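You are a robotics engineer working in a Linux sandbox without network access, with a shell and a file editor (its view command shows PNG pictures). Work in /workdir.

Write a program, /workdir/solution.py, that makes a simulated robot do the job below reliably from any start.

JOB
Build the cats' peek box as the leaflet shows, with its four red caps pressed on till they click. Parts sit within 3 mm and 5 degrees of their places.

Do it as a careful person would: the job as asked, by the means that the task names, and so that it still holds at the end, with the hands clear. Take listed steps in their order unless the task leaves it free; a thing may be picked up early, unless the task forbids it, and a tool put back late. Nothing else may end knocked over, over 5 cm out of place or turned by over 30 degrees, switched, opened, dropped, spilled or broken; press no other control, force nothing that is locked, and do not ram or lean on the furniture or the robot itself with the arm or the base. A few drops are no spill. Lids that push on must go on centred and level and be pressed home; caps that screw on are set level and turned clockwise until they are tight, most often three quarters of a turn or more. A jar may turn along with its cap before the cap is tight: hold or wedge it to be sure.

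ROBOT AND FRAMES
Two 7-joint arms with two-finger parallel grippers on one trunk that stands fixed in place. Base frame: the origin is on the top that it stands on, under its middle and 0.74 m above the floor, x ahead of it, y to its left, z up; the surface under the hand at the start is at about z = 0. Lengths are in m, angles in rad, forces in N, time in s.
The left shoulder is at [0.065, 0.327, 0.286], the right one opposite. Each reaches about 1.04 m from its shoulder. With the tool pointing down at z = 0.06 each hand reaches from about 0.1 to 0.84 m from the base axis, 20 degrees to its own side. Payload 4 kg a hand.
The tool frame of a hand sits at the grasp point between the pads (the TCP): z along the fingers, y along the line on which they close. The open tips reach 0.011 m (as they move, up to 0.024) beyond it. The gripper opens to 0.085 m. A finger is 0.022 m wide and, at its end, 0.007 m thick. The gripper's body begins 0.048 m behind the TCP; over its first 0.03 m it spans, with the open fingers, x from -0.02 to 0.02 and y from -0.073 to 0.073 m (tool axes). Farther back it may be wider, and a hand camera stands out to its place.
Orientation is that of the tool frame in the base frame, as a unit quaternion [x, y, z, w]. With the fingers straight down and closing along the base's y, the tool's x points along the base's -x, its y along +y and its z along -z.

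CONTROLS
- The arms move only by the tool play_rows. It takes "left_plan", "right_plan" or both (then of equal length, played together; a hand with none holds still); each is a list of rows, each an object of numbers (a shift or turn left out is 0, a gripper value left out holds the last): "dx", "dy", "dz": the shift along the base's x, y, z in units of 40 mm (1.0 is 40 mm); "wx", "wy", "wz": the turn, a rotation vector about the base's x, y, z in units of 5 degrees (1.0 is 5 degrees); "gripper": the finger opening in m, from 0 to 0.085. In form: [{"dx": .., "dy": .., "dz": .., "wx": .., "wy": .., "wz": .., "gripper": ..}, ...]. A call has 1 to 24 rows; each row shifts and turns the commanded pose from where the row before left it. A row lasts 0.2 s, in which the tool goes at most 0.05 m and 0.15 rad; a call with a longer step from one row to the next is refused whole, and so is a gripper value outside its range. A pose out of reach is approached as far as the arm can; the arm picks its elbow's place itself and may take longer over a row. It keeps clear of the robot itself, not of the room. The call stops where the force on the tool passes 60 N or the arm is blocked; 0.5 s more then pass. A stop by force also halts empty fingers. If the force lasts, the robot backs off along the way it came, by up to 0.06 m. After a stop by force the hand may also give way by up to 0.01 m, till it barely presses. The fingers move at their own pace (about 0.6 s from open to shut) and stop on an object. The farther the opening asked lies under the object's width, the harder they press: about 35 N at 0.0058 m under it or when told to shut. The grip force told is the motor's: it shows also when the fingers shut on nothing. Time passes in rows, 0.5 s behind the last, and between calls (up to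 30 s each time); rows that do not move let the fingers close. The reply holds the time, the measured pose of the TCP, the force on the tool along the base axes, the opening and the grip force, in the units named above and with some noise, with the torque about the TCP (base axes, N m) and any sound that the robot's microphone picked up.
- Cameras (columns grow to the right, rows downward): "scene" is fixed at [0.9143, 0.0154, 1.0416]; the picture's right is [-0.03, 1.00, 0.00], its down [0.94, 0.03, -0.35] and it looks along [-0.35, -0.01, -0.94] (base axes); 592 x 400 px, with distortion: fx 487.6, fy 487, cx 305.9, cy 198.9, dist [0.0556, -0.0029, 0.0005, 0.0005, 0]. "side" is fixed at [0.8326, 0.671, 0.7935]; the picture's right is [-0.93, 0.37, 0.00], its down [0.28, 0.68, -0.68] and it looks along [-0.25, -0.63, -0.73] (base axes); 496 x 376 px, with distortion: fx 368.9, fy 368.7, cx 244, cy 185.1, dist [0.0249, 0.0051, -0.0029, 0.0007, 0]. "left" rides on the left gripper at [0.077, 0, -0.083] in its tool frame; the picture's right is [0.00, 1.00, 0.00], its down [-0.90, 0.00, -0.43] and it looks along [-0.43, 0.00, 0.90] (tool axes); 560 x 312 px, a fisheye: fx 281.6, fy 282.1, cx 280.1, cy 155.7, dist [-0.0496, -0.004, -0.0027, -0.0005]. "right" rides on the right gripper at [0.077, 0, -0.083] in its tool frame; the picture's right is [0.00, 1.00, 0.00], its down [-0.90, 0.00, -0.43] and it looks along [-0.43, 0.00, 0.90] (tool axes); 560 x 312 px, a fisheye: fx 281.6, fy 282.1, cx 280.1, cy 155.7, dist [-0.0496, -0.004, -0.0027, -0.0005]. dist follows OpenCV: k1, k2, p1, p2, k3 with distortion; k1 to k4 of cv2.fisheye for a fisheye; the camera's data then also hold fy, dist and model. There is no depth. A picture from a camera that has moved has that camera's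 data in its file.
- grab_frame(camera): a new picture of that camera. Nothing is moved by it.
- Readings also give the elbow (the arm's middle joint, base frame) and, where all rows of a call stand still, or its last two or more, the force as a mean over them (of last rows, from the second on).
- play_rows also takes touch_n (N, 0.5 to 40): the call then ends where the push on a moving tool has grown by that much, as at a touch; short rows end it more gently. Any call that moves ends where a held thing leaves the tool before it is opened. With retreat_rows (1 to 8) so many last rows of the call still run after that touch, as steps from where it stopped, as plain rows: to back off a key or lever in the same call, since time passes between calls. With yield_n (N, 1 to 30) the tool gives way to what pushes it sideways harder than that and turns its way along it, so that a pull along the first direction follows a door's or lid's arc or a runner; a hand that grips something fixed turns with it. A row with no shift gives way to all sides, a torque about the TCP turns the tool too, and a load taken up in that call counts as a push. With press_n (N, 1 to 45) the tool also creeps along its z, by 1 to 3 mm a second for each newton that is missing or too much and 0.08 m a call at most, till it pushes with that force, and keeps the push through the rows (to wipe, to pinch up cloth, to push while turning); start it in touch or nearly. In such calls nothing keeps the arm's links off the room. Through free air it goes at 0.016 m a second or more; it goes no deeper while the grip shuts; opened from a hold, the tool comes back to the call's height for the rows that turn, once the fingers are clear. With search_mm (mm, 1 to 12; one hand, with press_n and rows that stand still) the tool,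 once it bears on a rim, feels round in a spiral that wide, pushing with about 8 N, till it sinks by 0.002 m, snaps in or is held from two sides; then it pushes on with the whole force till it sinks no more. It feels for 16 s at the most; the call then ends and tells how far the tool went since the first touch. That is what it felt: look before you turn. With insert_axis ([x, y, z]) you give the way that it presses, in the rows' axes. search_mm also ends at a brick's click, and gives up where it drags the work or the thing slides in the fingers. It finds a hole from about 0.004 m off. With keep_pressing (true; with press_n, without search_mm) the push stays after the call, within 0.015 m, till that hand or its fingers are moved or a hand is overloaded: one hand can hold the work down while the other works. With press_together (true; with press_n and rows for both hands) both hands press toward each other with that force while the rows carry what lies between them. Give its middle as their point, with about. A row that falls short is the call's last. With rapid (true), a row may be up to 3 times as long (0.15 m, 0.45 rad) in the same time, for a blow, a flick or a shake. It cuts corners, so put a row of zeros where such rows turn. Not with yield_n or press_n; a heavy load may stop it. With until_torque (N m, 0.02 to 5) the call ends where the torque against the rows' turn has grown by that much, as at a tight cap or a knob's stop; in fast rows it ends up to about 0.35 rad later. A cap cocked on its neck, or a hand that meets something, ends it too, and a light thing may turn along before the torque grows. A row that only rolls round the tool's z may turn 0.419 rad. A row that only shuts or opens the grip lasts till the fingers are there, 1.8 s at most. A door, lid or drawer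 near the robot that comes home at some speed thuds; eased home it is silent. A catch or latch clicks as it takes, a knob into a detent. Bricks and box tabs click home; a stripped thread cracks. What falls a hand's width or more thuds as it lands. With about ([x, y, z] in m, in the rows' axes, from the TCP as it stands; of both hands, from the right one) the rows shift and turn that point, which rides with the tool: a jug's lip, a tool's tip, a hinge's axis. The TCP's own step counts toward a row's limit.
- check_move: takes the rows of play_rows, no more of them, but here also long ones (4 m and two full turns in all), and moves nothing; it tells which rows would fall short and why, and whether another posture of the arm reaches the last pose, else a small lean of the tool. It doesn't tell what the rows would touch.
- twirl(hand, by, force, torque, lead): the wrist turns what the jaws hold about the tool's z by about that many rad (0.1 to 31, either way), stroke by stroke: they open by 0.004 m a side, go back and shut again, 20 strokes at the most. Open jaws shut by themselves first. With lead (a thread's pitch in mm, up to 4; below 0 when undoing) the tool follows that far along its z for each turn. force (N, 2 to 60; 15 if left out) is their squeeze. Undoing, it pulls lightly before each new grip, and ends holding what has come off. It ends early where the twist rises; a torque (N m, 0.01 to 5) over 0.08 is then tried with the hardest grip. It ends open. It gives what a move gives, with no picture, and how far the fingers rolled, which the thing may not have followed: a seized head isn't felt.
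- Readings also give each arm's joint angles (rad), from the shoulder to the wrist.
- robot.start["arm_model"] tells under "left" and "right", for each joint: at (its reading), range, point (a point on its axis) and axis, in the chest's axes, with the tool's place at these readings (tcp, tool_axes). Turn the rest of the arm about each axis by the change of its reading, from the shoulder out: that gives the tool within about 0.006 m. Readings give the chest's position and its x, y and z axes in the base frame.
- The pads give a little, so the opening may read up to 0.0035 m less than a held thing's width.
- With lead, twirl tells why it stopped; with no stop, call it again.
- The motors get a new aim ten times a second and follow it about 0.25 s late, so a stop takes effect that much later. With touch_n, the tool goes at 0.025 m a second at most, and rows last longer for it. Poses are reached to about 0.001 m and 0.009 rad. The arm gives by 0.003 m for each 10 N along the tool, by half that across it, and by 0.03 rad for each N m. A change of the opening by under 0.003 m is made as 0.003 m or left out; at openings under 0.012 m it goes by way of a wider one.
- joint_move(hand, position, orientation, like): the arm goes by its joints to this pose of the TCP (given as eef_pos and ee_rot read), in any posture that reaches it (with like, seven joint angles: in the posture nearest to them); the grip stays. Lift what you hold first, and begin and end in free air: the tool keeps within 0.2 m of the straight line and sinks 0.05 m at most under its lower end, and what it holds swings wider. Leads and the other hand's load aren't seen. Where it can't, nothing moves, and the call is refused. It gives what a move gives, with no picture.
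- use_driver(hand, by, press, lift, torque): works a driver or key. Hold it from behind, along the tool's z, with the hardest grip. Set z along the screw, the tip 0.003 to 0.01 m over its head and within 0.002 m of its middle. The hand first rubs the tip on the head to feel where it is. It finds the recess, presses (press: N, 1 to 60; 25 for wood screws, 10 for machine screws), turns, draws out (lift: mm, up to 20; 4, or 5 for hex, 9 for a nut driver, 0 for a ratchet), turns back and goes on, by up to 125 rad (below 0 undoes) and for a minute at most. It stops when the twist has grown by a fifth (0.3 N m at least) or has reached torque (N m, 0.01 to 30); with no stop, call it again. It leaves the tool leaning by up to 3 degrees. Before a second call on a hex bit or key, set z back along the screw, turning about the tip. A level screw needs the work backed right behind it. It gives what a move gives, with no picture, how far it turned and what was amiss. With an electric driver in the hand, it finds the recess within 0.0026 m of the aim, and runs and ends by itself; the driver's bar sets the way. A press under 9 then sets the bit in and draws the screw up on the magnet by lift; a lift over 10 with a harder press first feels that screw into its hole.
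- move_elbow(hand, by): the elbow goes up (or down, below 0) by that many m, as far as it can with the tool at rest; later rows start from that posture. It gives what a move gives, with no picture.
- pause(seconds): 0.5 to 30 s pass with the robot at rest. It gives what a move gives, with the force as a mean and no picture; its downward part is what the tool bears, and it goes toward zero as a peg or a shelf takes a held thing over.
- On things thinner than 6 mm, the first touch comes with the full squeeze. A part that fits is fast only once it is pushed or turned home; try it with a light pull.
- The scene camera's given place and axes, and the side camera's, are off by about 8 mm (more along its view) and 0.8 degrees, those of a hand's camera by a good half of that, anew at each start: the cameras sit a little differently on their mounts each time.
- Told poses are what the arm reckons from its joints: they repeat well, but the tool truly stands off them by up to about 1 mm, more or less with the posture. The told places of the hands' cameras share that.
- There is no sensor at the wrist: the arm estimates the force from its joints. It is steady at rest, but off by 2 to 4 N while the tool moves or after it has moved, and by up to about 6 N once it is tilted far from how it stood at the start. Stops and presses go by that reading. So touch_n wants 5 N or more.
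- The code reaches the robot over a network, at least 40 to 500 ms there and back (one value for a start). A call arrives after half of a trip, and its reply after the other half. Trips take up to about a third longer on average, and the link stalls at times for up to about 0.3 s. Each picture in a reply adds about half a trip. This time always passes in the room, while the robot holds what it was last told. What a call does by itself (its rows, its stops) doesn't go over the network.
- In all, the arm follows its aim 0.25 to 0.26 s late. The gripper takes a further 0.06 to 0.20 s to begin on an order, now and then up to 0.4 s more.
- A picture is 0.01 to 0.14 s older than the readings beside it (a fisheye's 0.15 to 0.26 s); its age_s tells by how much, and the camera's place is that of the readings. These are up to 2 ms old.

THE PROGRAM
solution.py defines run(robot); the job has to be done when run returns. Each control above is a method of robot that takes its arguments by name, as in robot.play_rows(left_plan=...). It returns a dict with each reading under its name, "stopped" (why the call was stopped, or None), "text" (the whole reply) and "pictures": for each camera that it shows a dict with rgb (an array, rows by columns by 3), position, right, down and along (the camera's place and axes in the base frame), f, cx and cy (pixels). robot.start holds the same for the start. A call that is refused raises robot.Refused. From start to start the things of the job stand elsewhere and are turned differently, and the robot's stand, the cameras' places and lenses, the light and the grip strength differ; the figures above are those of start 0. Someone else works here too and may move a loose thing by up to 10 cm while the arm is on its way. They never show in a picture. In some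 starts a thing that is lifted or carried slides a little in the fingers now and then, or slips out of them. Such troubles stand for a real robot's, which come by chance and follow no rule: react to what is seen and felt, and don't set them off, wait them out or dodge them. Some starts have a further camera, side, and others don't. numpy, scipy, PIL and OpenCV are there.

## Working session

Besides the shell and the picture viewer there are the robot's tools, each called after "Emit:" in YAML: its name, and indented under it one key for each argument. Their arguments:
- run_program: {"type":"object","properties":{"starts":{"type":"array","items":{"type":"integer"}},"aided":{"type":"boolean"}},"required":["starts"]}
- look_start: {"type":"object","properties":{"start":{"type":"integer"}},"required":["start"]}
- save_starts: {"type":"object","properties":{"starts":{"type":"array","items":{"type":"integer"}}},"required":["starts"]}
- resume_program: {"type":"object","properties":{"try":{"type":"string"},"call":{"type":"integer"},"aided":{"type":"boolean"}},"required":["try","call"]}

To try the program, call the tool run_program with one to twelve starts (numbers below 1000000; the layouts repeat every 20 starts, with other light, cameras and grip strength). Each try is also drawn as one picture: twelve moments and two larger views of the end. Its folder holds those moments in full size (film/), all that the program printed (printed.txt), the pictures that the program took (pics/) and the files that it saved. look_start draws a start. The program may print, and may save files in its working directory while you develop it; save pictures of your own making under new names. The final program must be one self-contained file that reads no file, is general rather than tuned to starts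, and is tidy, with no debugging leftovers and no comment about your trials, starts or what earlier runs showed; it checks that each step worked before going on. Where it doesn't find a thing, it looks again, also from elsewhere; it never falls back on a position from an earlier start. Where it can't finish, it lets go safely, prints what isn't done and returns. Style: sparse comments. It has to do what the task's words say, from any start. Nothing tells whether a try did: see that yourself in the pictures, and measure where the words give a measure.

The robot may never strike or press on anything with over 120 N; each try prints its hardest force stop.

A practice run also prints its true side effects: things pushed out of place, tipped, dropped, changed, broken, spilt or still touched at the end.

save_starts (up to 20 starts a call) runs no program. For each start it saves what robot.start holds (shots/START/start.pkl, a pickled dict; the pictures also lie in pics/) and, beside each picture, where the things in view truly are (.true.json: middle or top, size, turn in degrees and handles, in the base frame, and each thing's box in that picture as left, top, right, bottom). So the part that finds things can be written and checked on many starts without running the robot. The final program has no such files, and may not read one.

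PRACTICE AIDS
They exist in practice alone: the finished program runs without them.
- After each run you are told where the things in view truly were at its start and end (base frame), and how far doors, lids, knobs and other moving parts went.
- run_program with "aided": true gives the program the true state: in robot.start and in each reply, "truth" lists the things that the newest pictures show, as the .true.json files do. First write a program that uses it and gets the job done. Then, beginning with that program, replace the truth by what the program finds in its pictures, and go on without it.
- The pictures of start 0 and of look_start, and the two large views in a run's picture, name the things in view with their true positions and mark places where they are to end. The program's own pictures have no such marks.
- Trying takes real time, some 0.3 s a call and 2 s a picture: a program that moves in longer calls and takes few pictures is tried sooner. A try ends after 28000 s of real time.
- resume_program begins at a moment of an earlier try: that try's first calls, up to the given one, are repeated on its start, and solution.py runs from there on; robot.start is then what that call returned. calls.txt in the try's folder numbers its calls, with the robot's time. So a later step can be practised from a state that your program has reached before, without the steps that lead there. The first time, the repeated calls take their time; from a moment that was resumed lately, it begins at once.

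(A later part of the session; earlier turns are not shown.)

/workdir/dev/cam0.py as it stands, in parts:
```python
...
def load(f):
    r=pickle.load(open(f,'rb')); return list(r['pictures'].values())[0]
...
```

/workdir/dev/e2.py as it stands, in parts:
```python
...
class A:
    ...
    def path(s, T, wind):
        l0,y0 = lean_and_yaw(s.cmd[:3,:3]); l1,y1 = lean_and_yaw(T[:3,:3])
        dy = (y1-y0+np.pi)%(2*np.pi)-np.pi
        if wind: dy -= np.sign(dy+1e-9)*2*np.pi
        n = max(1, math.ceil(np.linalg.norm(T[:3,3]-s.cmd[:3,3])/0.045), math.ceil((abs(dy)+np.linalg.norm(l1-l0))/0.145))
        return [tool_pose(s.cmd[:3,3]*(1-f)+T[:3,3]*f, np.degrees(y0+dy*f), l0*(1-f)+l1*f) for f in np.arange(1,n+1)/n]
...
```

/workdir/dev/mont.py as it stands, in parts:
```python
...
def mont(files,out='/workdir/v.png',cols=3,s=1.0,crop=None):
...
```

```bash
cd /workdir && cat dev/e2.py && cat dev/cam0.py && cat dev/mont.py && cat all.txt | head -80
```

```text
import pickle
LOG = open('log.txt', 'w')
def log(*a): print(*a, file=LOG, flush=True)
class A:
    def __init__(s, robot, side):
        s.robot, s.side = robot, side; s.r = robot.start
        s.cmd = s.pose(); s.m = robot.start['arm_model'][side]; s.n=0
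    def pose(s): return pose(s.r[s.side+'_eef_pos'], Rotation.from_quat(s.r[s.side+'_ee_rot']).as_matrix())
    def path(s, T, wind):
        l0,y0 = lean_and_yaw(s.cmd[:3,:3]); l1,y1 = lean_and_yaw(T[:3,:3])
        dy = (y1-y0+np.pi)%(2*np.pi)-np.pi
        if wind: dy -= np.sign(dy+1e-9)*2*np.pi
        n = max(1, math.ceil(np.linalg.norm(T[:3,3]-s.cmd[:3,3])/0.045), math.ceil((abs(dy)+np.linalg.norm(l1-l0))/0.145))
        return [tool_pose(s.cmd[:3,3]*(1-f)+T[:3,3]*f, np.degrees(y0+dy*f), l0*(1-f)+l1*f) for f in np.arange(1,n+1)/n]
    def rows(s, path):
        out=[]; c=s.cmd
        for T in path:
            d=offset(T,c); c=T
            out.append(dict(zip(('dx','dy','dz','wx','wy','wz'), map(float, np.r_[d[:3]/0.04, np.degrees(d[3:])/5]))))
        return out
    def go(s, T, grip=None):
        l0,y0 = lean_and_yaw(s.cmd[:3,:3]); l1,y1 = lean_and_yaw(T[:3,:3])
        dy = (y1-y0+np.pi)%(2*np.pi)-np.pi
        az = lambda p: math.atan2(p[1]-(0.33 if s.side=='left' else -0.33), p[0]-0.06)
        j7 = s.r[s.side+'_joint angles'][6]
        sg = -1 if s.side=='left' else 1
        pred = j7 + sg*(dy-(az(T[:3,3])-az(s.cmd[:3,3])))
        for wind in ((0,1) if abs(pred)<np.pi else (1,0)):
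            p = s.path(T, wind)
            c = s.robot.check_move(**{s.side+'_plan': s.rows(p[::-1][::3][::-1])})
            if 'fall short' not in c['text'] or s.n==0: log(s.side,wind,c['text'][:200]) if s.n==0 else None
            s.n+=1
            if 'would fall short:' not in c['text']: break
            log(s.side,wind,c['text'][:300])
        rows = s.rows(p)+[{}]
        if grip is not None: rows[0]['gripper']=grip
        for i in range(0,len(rows),24): s.r = s.robot.play_rows(**{s.side+'_plan': rows[i:i+24]})
        s.cmd = T
        log(s.side, np.round(T[:3,3],3), round(np.degrees(y1)), 'pred',round(pred,2), wind, np.round(apart(s.pose(),T),4), s.r[s.side+'_joint angles'], s.r['stopped'])
    def snap(s, name):
        r = s.robot.grab_frame(camera=s.side)
        r['last'] = {k:v for k,v in s.r.items() if k!='pictures'}
        pickle.dump(r, open(name+'.pkl','wb'))
def run(robot):
    L, R = A(robot,'left'), A(robot,'right')
    T0 = robot.start['truth']
    ld = [t for t in T0 if t['name']=='long divider'][0]['centre']; fx, fy = ld[0]-0.155, ld[1]-0.275
    pickle.dump((fx,fy,T0), open('truth.pkl','wb'))
    L.go(tool_pose((0.44,0.5,0.28))); 
    for i,(p,yaw) in enumerate((((0.44,-0.45,0.28),0),((0.44,-0.22,0.28),0),((0.44,0.0,0.28),0),((0.56,-0.05,0.22),-90),((0.56,-0.25,0.22),-90),((0.56,-0.42,0.22),-90))):
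        R.go(tool_pose(p,yaw)); R.snap(f'sR{i}')
    for i,(p,yaw) in enumerate((((0.44,0.5,0.28),0),((0.44,0.28,0.28),0),((0.44,0.05,0.28),0),((0.56,0.05,0.22),90),((0.56,0.25,0.22),90),((0.56,0.42,0.22),90))):
        L.go(tool_pose(p,yaw)); L.snap(f'sL{i}')
    for H,n,sg in ((L,'L',1),(R,'R',-1)):
        for i,(d,yaw) in enumerate((((0,0,0.15),90),((0.0,0,0.15),179),((0.0,0,0.15),270),((0,0,0.14),0))):
            H.go(tool_pose(np.array([fx,fy,0])+d,yaw*sg)); H.snap(f'f{n}{i}')
        H.go(tool_pose((0.45,sg*0.45,0.25),0))
    if fy>0.17:
        L.go(tool_pose((0.5,0.12,0.22),0),grip=0.03)
        R.go(tool_pose((0.42,-0.12,0.24),90,(np.radians(62),0,0))); R.snap('g0')
        L.go(tool_pose((0.5,0.12,0.22),90)); R.snap('g1')
        L.go(tool_pose((0.5,0.12,0.22),90),grip=0.085); R.snap('g2')
        L.go(tool_pose((0.5,0.12,0.22),270),grip=0.0); R.snap('g3')
        R.go(tool_pose((0.45,-0.4,0.25),0))
        for i,x in enumerate((0.405,0.505,0.605,0.655)):
            L.go(tool_pose((x-0.03,fy+0.275,0.12),0,(0,np.radians(-25),0)),grip=0.085); L.snap(f'w{i}')
    if fx<0.47:
        for i,(p,yaw) in enumerate((((0.585,-0.207,0.135),0),((0.585,-0.207,0.135),-90),((0.585,-0.207,0.135),-179),((0.585,-0.207,0.135),-270),((0.598,-0.05,0.07),0),((0.598,-0.05,0.07),-179),((0.567,-0.523,0.08),-179),((0.567,-0.523,0.08),-90),((0.567,-0.523,0.08),0),((0.415,-0.305,0.15),0),((0.415,-0.305,0.15),-90),((0.415,-0.305,0.15),-179))):
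            if i in (4,6,9): R.go(shifted(R.cmd,(0,0,0.08))); R.go(tool_pose((p[0],p[1],0.17),yaw))
            R.go(tool_pose(p,yaw)); R.snap(f'c{i}')
import numpy as np,cv2,pickle
def load(f):
    r=pickle.load(open(f,'rb')); return list(r['pictures'].values())[0]
def proj(p,X):
    R=np.array([p['right'],p['down'],p['along']]); q=(X-np.array(p['position']))@R.T
    d=p['dist']
    if p['model']=='fisheye':
        r=np.hypot(q[...,0],q[...,1])+1e-12; t=np.arctan2(r,q[...,2]); t2=t*t
        s=t*(1+t2*(d[0]+t2*(d[1]+t2*(d[2]+t2*d[3]))))/r
        return np.stack([p['f']*q[...,0]*s+p['cx'],p['fy']*q[...,1]*s+p['cy']],-1)
    x=q[...,0]/q[...,2];y=q[...,1]/q[...,2];r2=x*x+y*y;k=1+r2*(d[0]+r2*(d[1]+r2*d[4]))
    return np.stack([p['f']*(x*k+2*d[2]*x*y+d[3]*(r2+2*x*x))+p['cx'],p['fy']*(y*k+d[2]*(r2+2*y*y)+2*d[3]*x*y)+p['cy']],-1)
def ortho(p,o,u,v,hu,hv,res,grid=0.01):
    a=np.arange(-hu,hu,res);b=np.arange(-hv,hv,res)
    X=np.array(o)+a[None,:,None]*np.array(u)+b[:,None,None]*np.array(v)
    m=proj(p,X).astype(np.float32)
    im=cv2.remap(p['rgb'][:,:,::-1],m[...,0],m[...,1],cv2.INTER_CUBIC)
    if grid:
        for g in np.arange(-30,31)*grid:
            for h in np.arange(-30,31)*grid:
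                cv2.circle(im,(int(round((g+hu)/res)),int(round((h+hv)/res))),2 if (abs(g)<1e-6 or abs(h)<1e-6) else 1,(255,0,255),-1)
    return im
import cv2,numpy as np,sys
def mont(files,out='/workdir/v.png',cols=3,s=1.0,crop=None):
    ims=[]
    for f in files:
        im=cv2.imread(f) if isinstance(f,str) else f
        if crop: im=im[crop[1]:crop[3],crop[0]:crop[2]]
        im=cv2.resize(im,None,fx=s,fy=s,interpolation=cv2.INTER_CUBIC)
        if isinstance(f,str): cv2.putText(im,f.split('/')[-1][:-4],(4,16),0,0.55,(0,255,0),1)
        ims.append(im)
    h=max(i.shape[0] for i in ims);w=max(i.shape[1] for i in ims)
    ims=[np.pad(i,((0,h-i.shape[0]),(0,w-i.shape[1]),(0,0))) for i in ims]
    while len(ims)%cols: ims.append(np.zeros_like(ims[0]))
    cv2.imwrite(out,np.vstack([np.hstack(ims[i:i+cols]) for i in range(0,len(ims),cols)]))
if __name__=='__main__':
    a=sys.argv[1:]
    crop=None if a[2]=='-' else list(map(int,a[2].split(',')))
    mont(a[3:],cols=int(a[0]),s=float(a[1]),crop=crop)
--- 0 ['scene', 'right', 'left', 'side'] [0.3741, 0.2681, 0.3339] [0.4328, -0.1545, 0.29] [-0.0, -0.0001, 0.2858] [0.9143 0.0154 1.0416] (400, 592, 3) (312, 560, 3)
   corner post [0.635, -0.305, 0.053] [0.026, 0.026, 0.084] -180.0 0
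   corner post [0.635, -0.239, 0.053] [0.026, 0.026, 0.084] 90.0 0
   corner post [0.612, -0.367, 0.042] [0.026, 0.026, 0.084] -70.0 0
   corner post [0.635, -0.107, 0.053] [0.026, 0.026, 0.084] -180.0 0
   long divider [0.655, 0.355, 0.04] [0.188, 0.005, 0.061] 90.0 0
   long wall [0.455, 0.355, 0.038] [0.181, 0.005, 0.057] 90.0 0
   long wall [0.405, 0.355, 0.038] [0.181, 0.005, 0.057] 90.0 0
   peek box floor [0.5, 0.08, 0.018] [0.23, 0.17, 0.016] 90.0 0
   peek box lid [0.465, -0.205, 0.033] [0.23, 0.17, 0.03] 90.0 0
   post cap [0.648, -0.01, 0.02] [0.024, 0.024, 0.02] 90.0 0
   post cap [0.648, 0.05, 0.02] [0.024, 0.024, 0.02] 90.0 0
   post cap [0.648, 0.11, 0.02] [0.024, 0.024, 0.02] 90.0 0
   post cap [0.648, 0.17, 0.02] [0.024, 0.024, 0.02] 90.0 0
   short divider [0.605, 0.355, 0.041] [0.128, 0.005, 0.061] 90.0 0
   short wall [0.555, 0.355, 0.039] [0.121, 0.005, 0.057] 90.0 0
   short wall [0.505, 0.355, 0.039] [0.121, 0.005, 0.057] 90.0 0
--- 1 ['scene', 'right', 'left', 'side'] [0.4199, 0.1866, 0.3008] [0.443, -0.1235, 0.2719] [-0.0, 0.0001, 0.2858] [0.8173 0.2039 1.0788] (400, 592, 3) (312, 560, 3)
   corner post [0.628, -0.369, 0.042] [0.026, 0.026, 0.084] 157.0 0
   corner post [0.595, -0.404, 0.013] [0.026, 0.026, 0.084] -159.0 90
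   corner post [0.524, -0.404, 0.013] [0.026, 0.026, 0.084] 165.0 90
   corner post [0.635, -0.107, 0.053] [0.026, 0.026, 0.084] -180.0 0
   long divider [0.655, 0.355, 0.04] [0.188, 0.005, 0.061] 90.0 0
   long wall [0.455, 0.355, 0.038] [0.181, 0.005, 0.057] 90.0 0
   long wall [0.405, 0.355, 0.038] [0.181, 0.005, 0.057] 90.0 0
   peek box floor [0.5, 0.08, 0.018] [0.23, 0.17, 0.016] 90.0 0
   peek box lid [0.465, -0.205, 0.033] [0.23, 0.17, 0.03] 90.0 0
   post cap [0.648, -0.01, 0.02] [0.024, 0.024, 0.02] 90.0 0
   post cap [0.686, -0.125, 0.02] [0.024, 0.024, 0.02] 55.0 0
   post cap [0.648, 0.11, 0.02] [0.024, 0.024, 0.02] 90.0 0
   post cap [0.691, 0.082, 0.02] [0.024, 0.024, 0.02] 68.0 0
   short divider [0.605, 0.355, 0.041] [0.128, 0.005, 0.061] 90.0 0
   short wall [0.555, 0.355, 0.039] [0.121, 0.005, 0.057] 90.0 0
   short wall [0.505, 0.355, 0.039] [0.121, 0.005, 0.057] 90.0 0
--- 2 ['scene', 'right', 'left', 'side'] [0.4838, 0.2475, 0.3307] [0.4311, -0.1608, 0.357] [-0.0001, -0.0001, 0.2858] [0.7268 0.1383 1.0837] (400, 592, 3) (312, 560, 3)
   corner post [0.635, -0.305, 0.053] [0.026, 0.026, 0.084] -180.0 0
   corner post [0.635, -0.239, 0.053] [0.026, 0.026, 0.084] 90.0 0
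   corner post [0.635, -0.173, 0.053] [0.026, 0.026, 0.084] 0.0 0
   corner post [0.635, -0.107, 0.053] [0.026, 0.026, 0.084] -180.0 0
   long divider [0.655, 0.355, 0.04] [0.188, 0.005, 0.061] 90.0 0
   long wall [0.455, 0.355, 0.038] [0.181, 0.005, 0.057] 90.0 0
   long wall [0.405, 0.355, 0.038] [0.181, 0.005, 0.057] 90.0 0
   peek box floor [0.5, 0.08, 0.018] [0.23, 0.17, 0.016] 90.0 0
   peek box lid [0.465, -0.205, 0.033] [0.23, 0.17, 0.03] 90.0 0
   post cap [0.711, -0.124, 0.015] [0.024, 0.024, 0.02] -93.0 33
   post cap [0.648, 0.05, 0.02] [0.024, 0.024, 0.02] 90.0 0
   post cap [0.648, 0.11, 0.02] [0.024, 0.024, 0.02] 90.0 0
   post cap [0.712, 0.343, 0.014] [0.024, 0.024, 0.02] 132.0 30
   short divider [0.605, 0.355, 0.041] [0.128, 0.005, 0.061] 90.0 0
   short wall [0.555, 0.355, 0.039] [0.121, 0.005, 0.057] 90.0 0
   short wall [0.505, 0.355, 0.039] [0.121, 0.005, 0.057] 90.0 0
--- 3 ['scene', 'right', 'left', 'side'] [0.4213, 0.1831, 0.2929] [0.4991, -0.3354, 0.2443] [-0.0, 0.0002, 0.2857] [ 0.7167 -0.0559  1.1143] (400, 592, 3) (312, 560, 3)
   corner post [0.613, -0.47, 0.042] [0.026, 0.026, 0.084] 134.0 0
   corner post [0.679, -0.439, 0.052] [0.026, 0.026, 0.084] -148.0 0
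   corner post [0.635, -0.273, 0.053] [0.026, 0.026, 0.084] 0.0 0
   corner post [0.677, -0.22, 0.052] [0.026, 0.026, 0.084] 134.0 0
   long divider [0.655, 0.255, 0.04] [0.188, 0.005, 0.061] 90.0 0
   long wall [0.455, 0.255, 0.038] [0.181, 0.005, 0.057] 90.0 0
   long wall [0.405, 0.255, 0.038] [0.181, 0.005, 0.057] 90.0 0
   peek box leaflet [0.227, 0.073, 0.133] [0.42, 0.193, 0.265] 91.0 0
   peek box lid [0.465, -0.305, 0.033] [0.23, 0.17, 0.03] 90.0 0
   post cap [0.648, -0.11, 0.02] [0.024, 0.024, 0.02] 90.0 0
   post cap [0.713, -0.028, 0.014] [0.024, 0.024, 0.02] 26.0 29
   post cap [0.526, 0.124, 0.02] [0.024, 0.024, 0.02] -84.0 0
   post cap [0.648, 0.07, 0.02] [0.024, 0.024, 0.02] 90.0 0
   short divider [0.605, 0.255, 0.041] [0.128, 0.005, 0.061] 90.0 0
   short wall [0.555, 0.255, 0.039] [0.121, 0.005, 0.057] 90.0 0
   short wall [0.505, 0.255, 0.039] [0.121, 0.005, 0.057] 90.0 0
--- 4 ['scene', 'right', 'left', 'side'] [0.4089, 0.2102, 0.3335] [0.4353, -0.1478, 0.2892] [-0.0001, -0.0001, 0.2857] [0.5486 0.0669 1.1323] (400, 592, 3) (312, 560, 3)
   corner post [0.544, -0.404, 0.013] [0.026, 0.026, 0.084] 161.0 90
   corner post [0.635, -0.239, 0.053] [0.026, 0.026, 0.084] 90.0 0
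   corner post [0.635, -0.173, 0.053] [0.026, 0.026, 0.084] 0.0 0
   corner post [0.635, -0.107, 0.053] [0.026, 0.026, 0.084] -180.0 0
   long divider [0.655, 0.355, 0.04] [0.188, 0.005, 0.061] 90.0 0
   long wall [0.455, 0.355, 0.038] [0.181, 0.005, 0.057] 90.0 0
   long wall [0.405, 0.355, 0.038] [0.181, 0.005, 0.057] 90.0 0
   peek box leaflet [0.238, 0.021, 0.133] [0.42, 0.193, 0.265] 88.0 0
   peek box lid [0.465, -0.205, 0.033] [0.23, 0.17, 0.03] 90.0 0
   post cap [0.648, -0.01, 0.02] [0.024, 0.024, 0.02] 90.0 0
   post cap [0.633, 0.072, 0.02] [0.024, 0.024, 0.02] -89.0 0
```

View /workdir/start0/pics/000_scene.png

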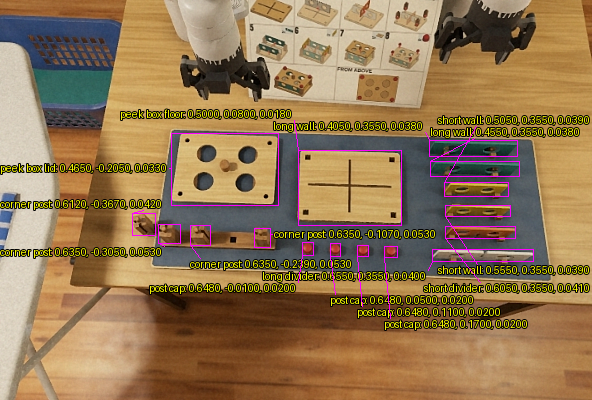

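```bash
cd /workdir && ls runs/009_start115 runs/009_start115/pics | head -90 && python3 - <<'E'
import sys; sys.path.insert(0,'dev')
from cam0 import *; from mont import mont
ims=[load(f'runs/009_start115/{n}.pkl')['rgb'][:,:,::-1].copy() for n in 'sR0 sR1 sR2 sR3 sR4 sR5 sL0 sL1 sL2 sL3 sL4 sL5'.split()]
mont(ims,cols=3)
E
```

```text
runs/009_start115:
c0.pkl
c1.pkl
c10.pkl
c11.pkl
c2.pkl
c3.pkl
c4.pkl
c5.pkl
c6.pkl
c7.pkl
c8.pkl
c9.pkl
calls.txt
fL0.pkl
fL1.pkl
fL2.pkl
fL3.pkl
fR0.pkl
fR1.pkl
fR2.pkl
fR3.pkl
film
film.png
log.txt
pics
printed.txt
sL0.pkl
sL1.pkl
sL2.pkl
sL3.pkl
sL4.pkl
sL5.pkl
sR0.pkl
sR1.pkl
sR2.pkl
sR3.pkl
sR4.pkl
sR5.pkl
solution.py
truth.pkl

runs/009_start115/pics:
000_left.json
000_left.png
000_right.json
000_right.png
000_scene.json
000_scene.png
000_side.json
000_side.png
008_right.json
008_right.png
011_right.json
011_right.png
015_right.json
015_right.png
019_right.json
019_right.png
022_right.json
022_right.png
026_right.json
026_right.png
029_left.json
029_left.png
032_left.json
032_left.png
038_left.json
038_left.png
042_left.json
042_left.png
046_left.json
046_left.png
049_left.json
049_left.png
053_left.json
053_left.png
056_left.json
056_left.png
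060_left.json
060_left.png
065_left.json
065_left.png
072_right.json
072_right.png
076_right.json
076_right.png
079_right.json
079_right.png
084_right.json
```

View /workdir/v.png

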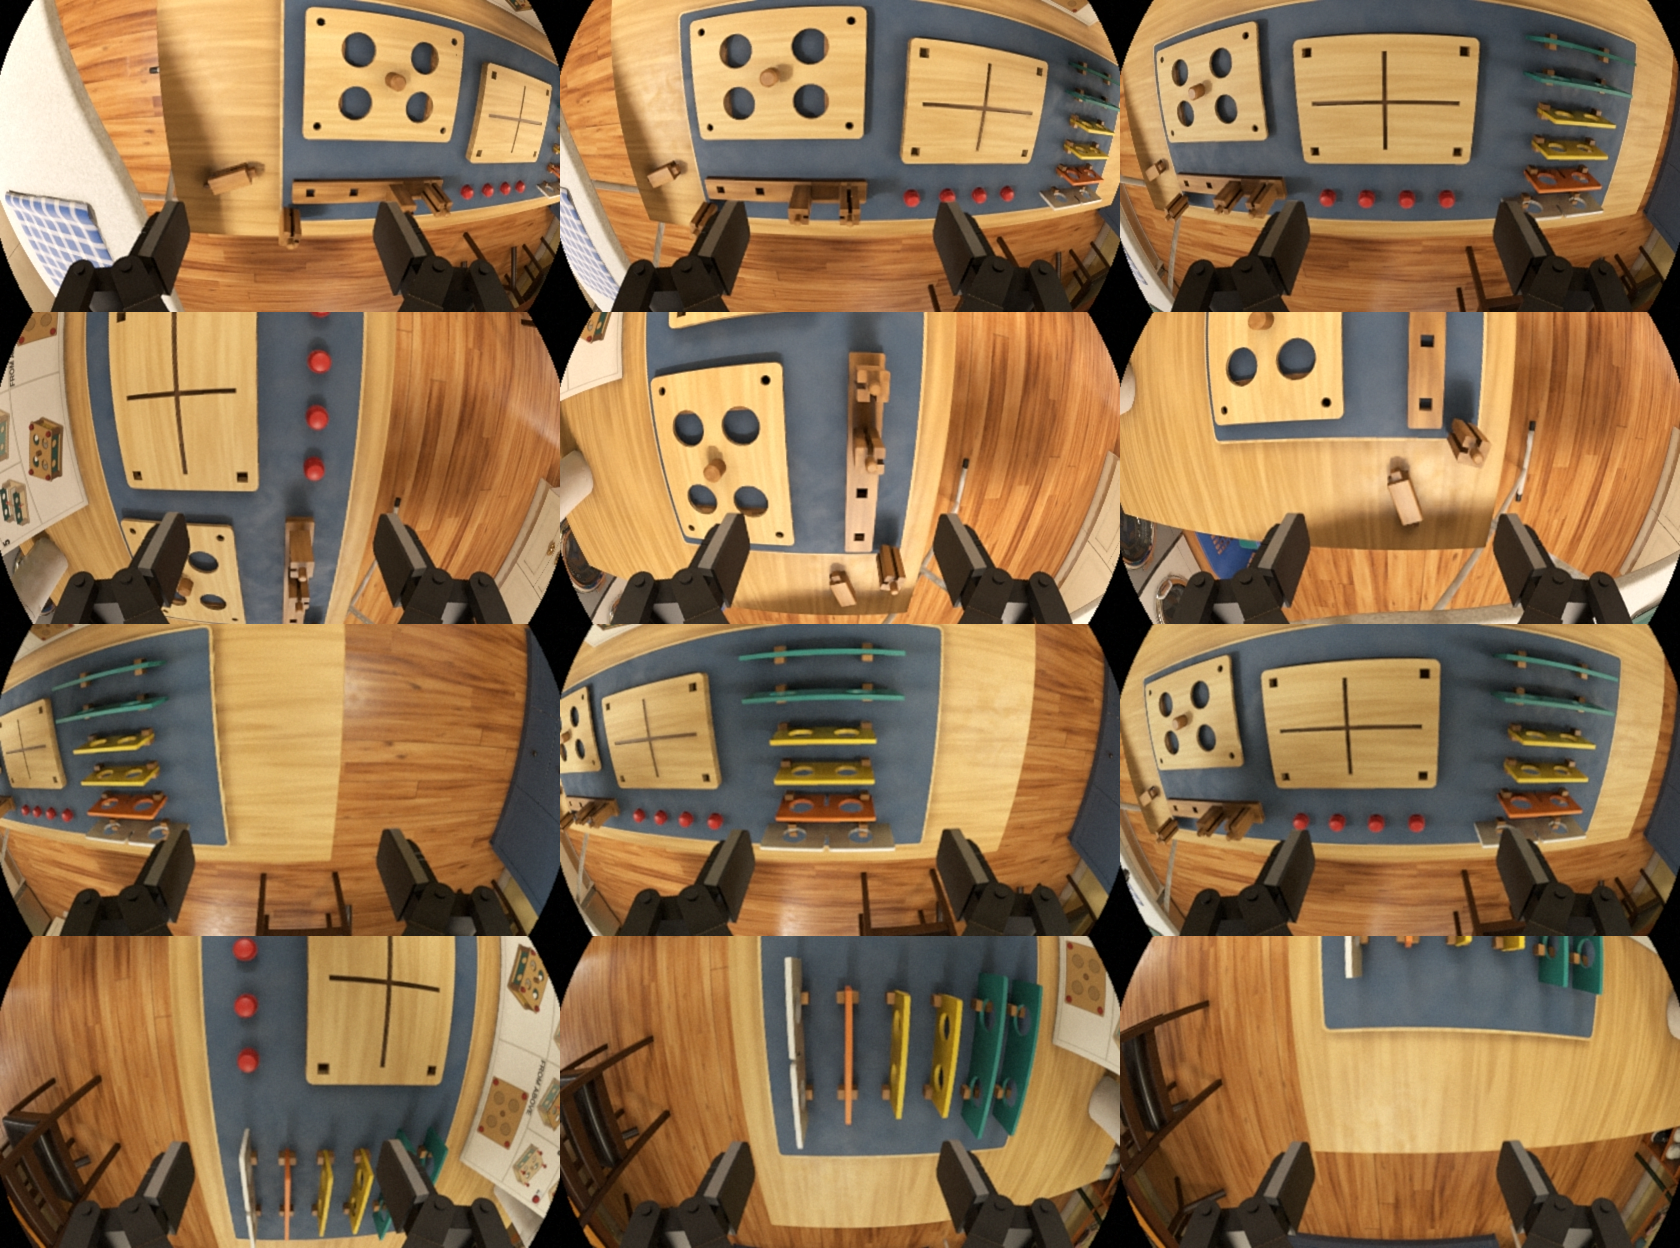

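```bash
cd /workdir && python3 - <<'E'
import sys; sys.path.insert(0,'dev')
from cam0 import *; from mont import mont
ims=[load(f'runs/009_start{s}/{n}.pkl')['rgb'][:,:,::-1].copy() for s in (101,103,106,109,111,113,116) for n in 'sR0 sR4 sL1'.split()]
mont(ims,cols=3,out='v.png')
ims=[load(f'runs/009_start115/c{i}.pkl')['rgb'][:,:,::-1].copy() for i in range(12)]
mont(ims,cols=3,out='v2.png')
E
```

```text
(no output)
```

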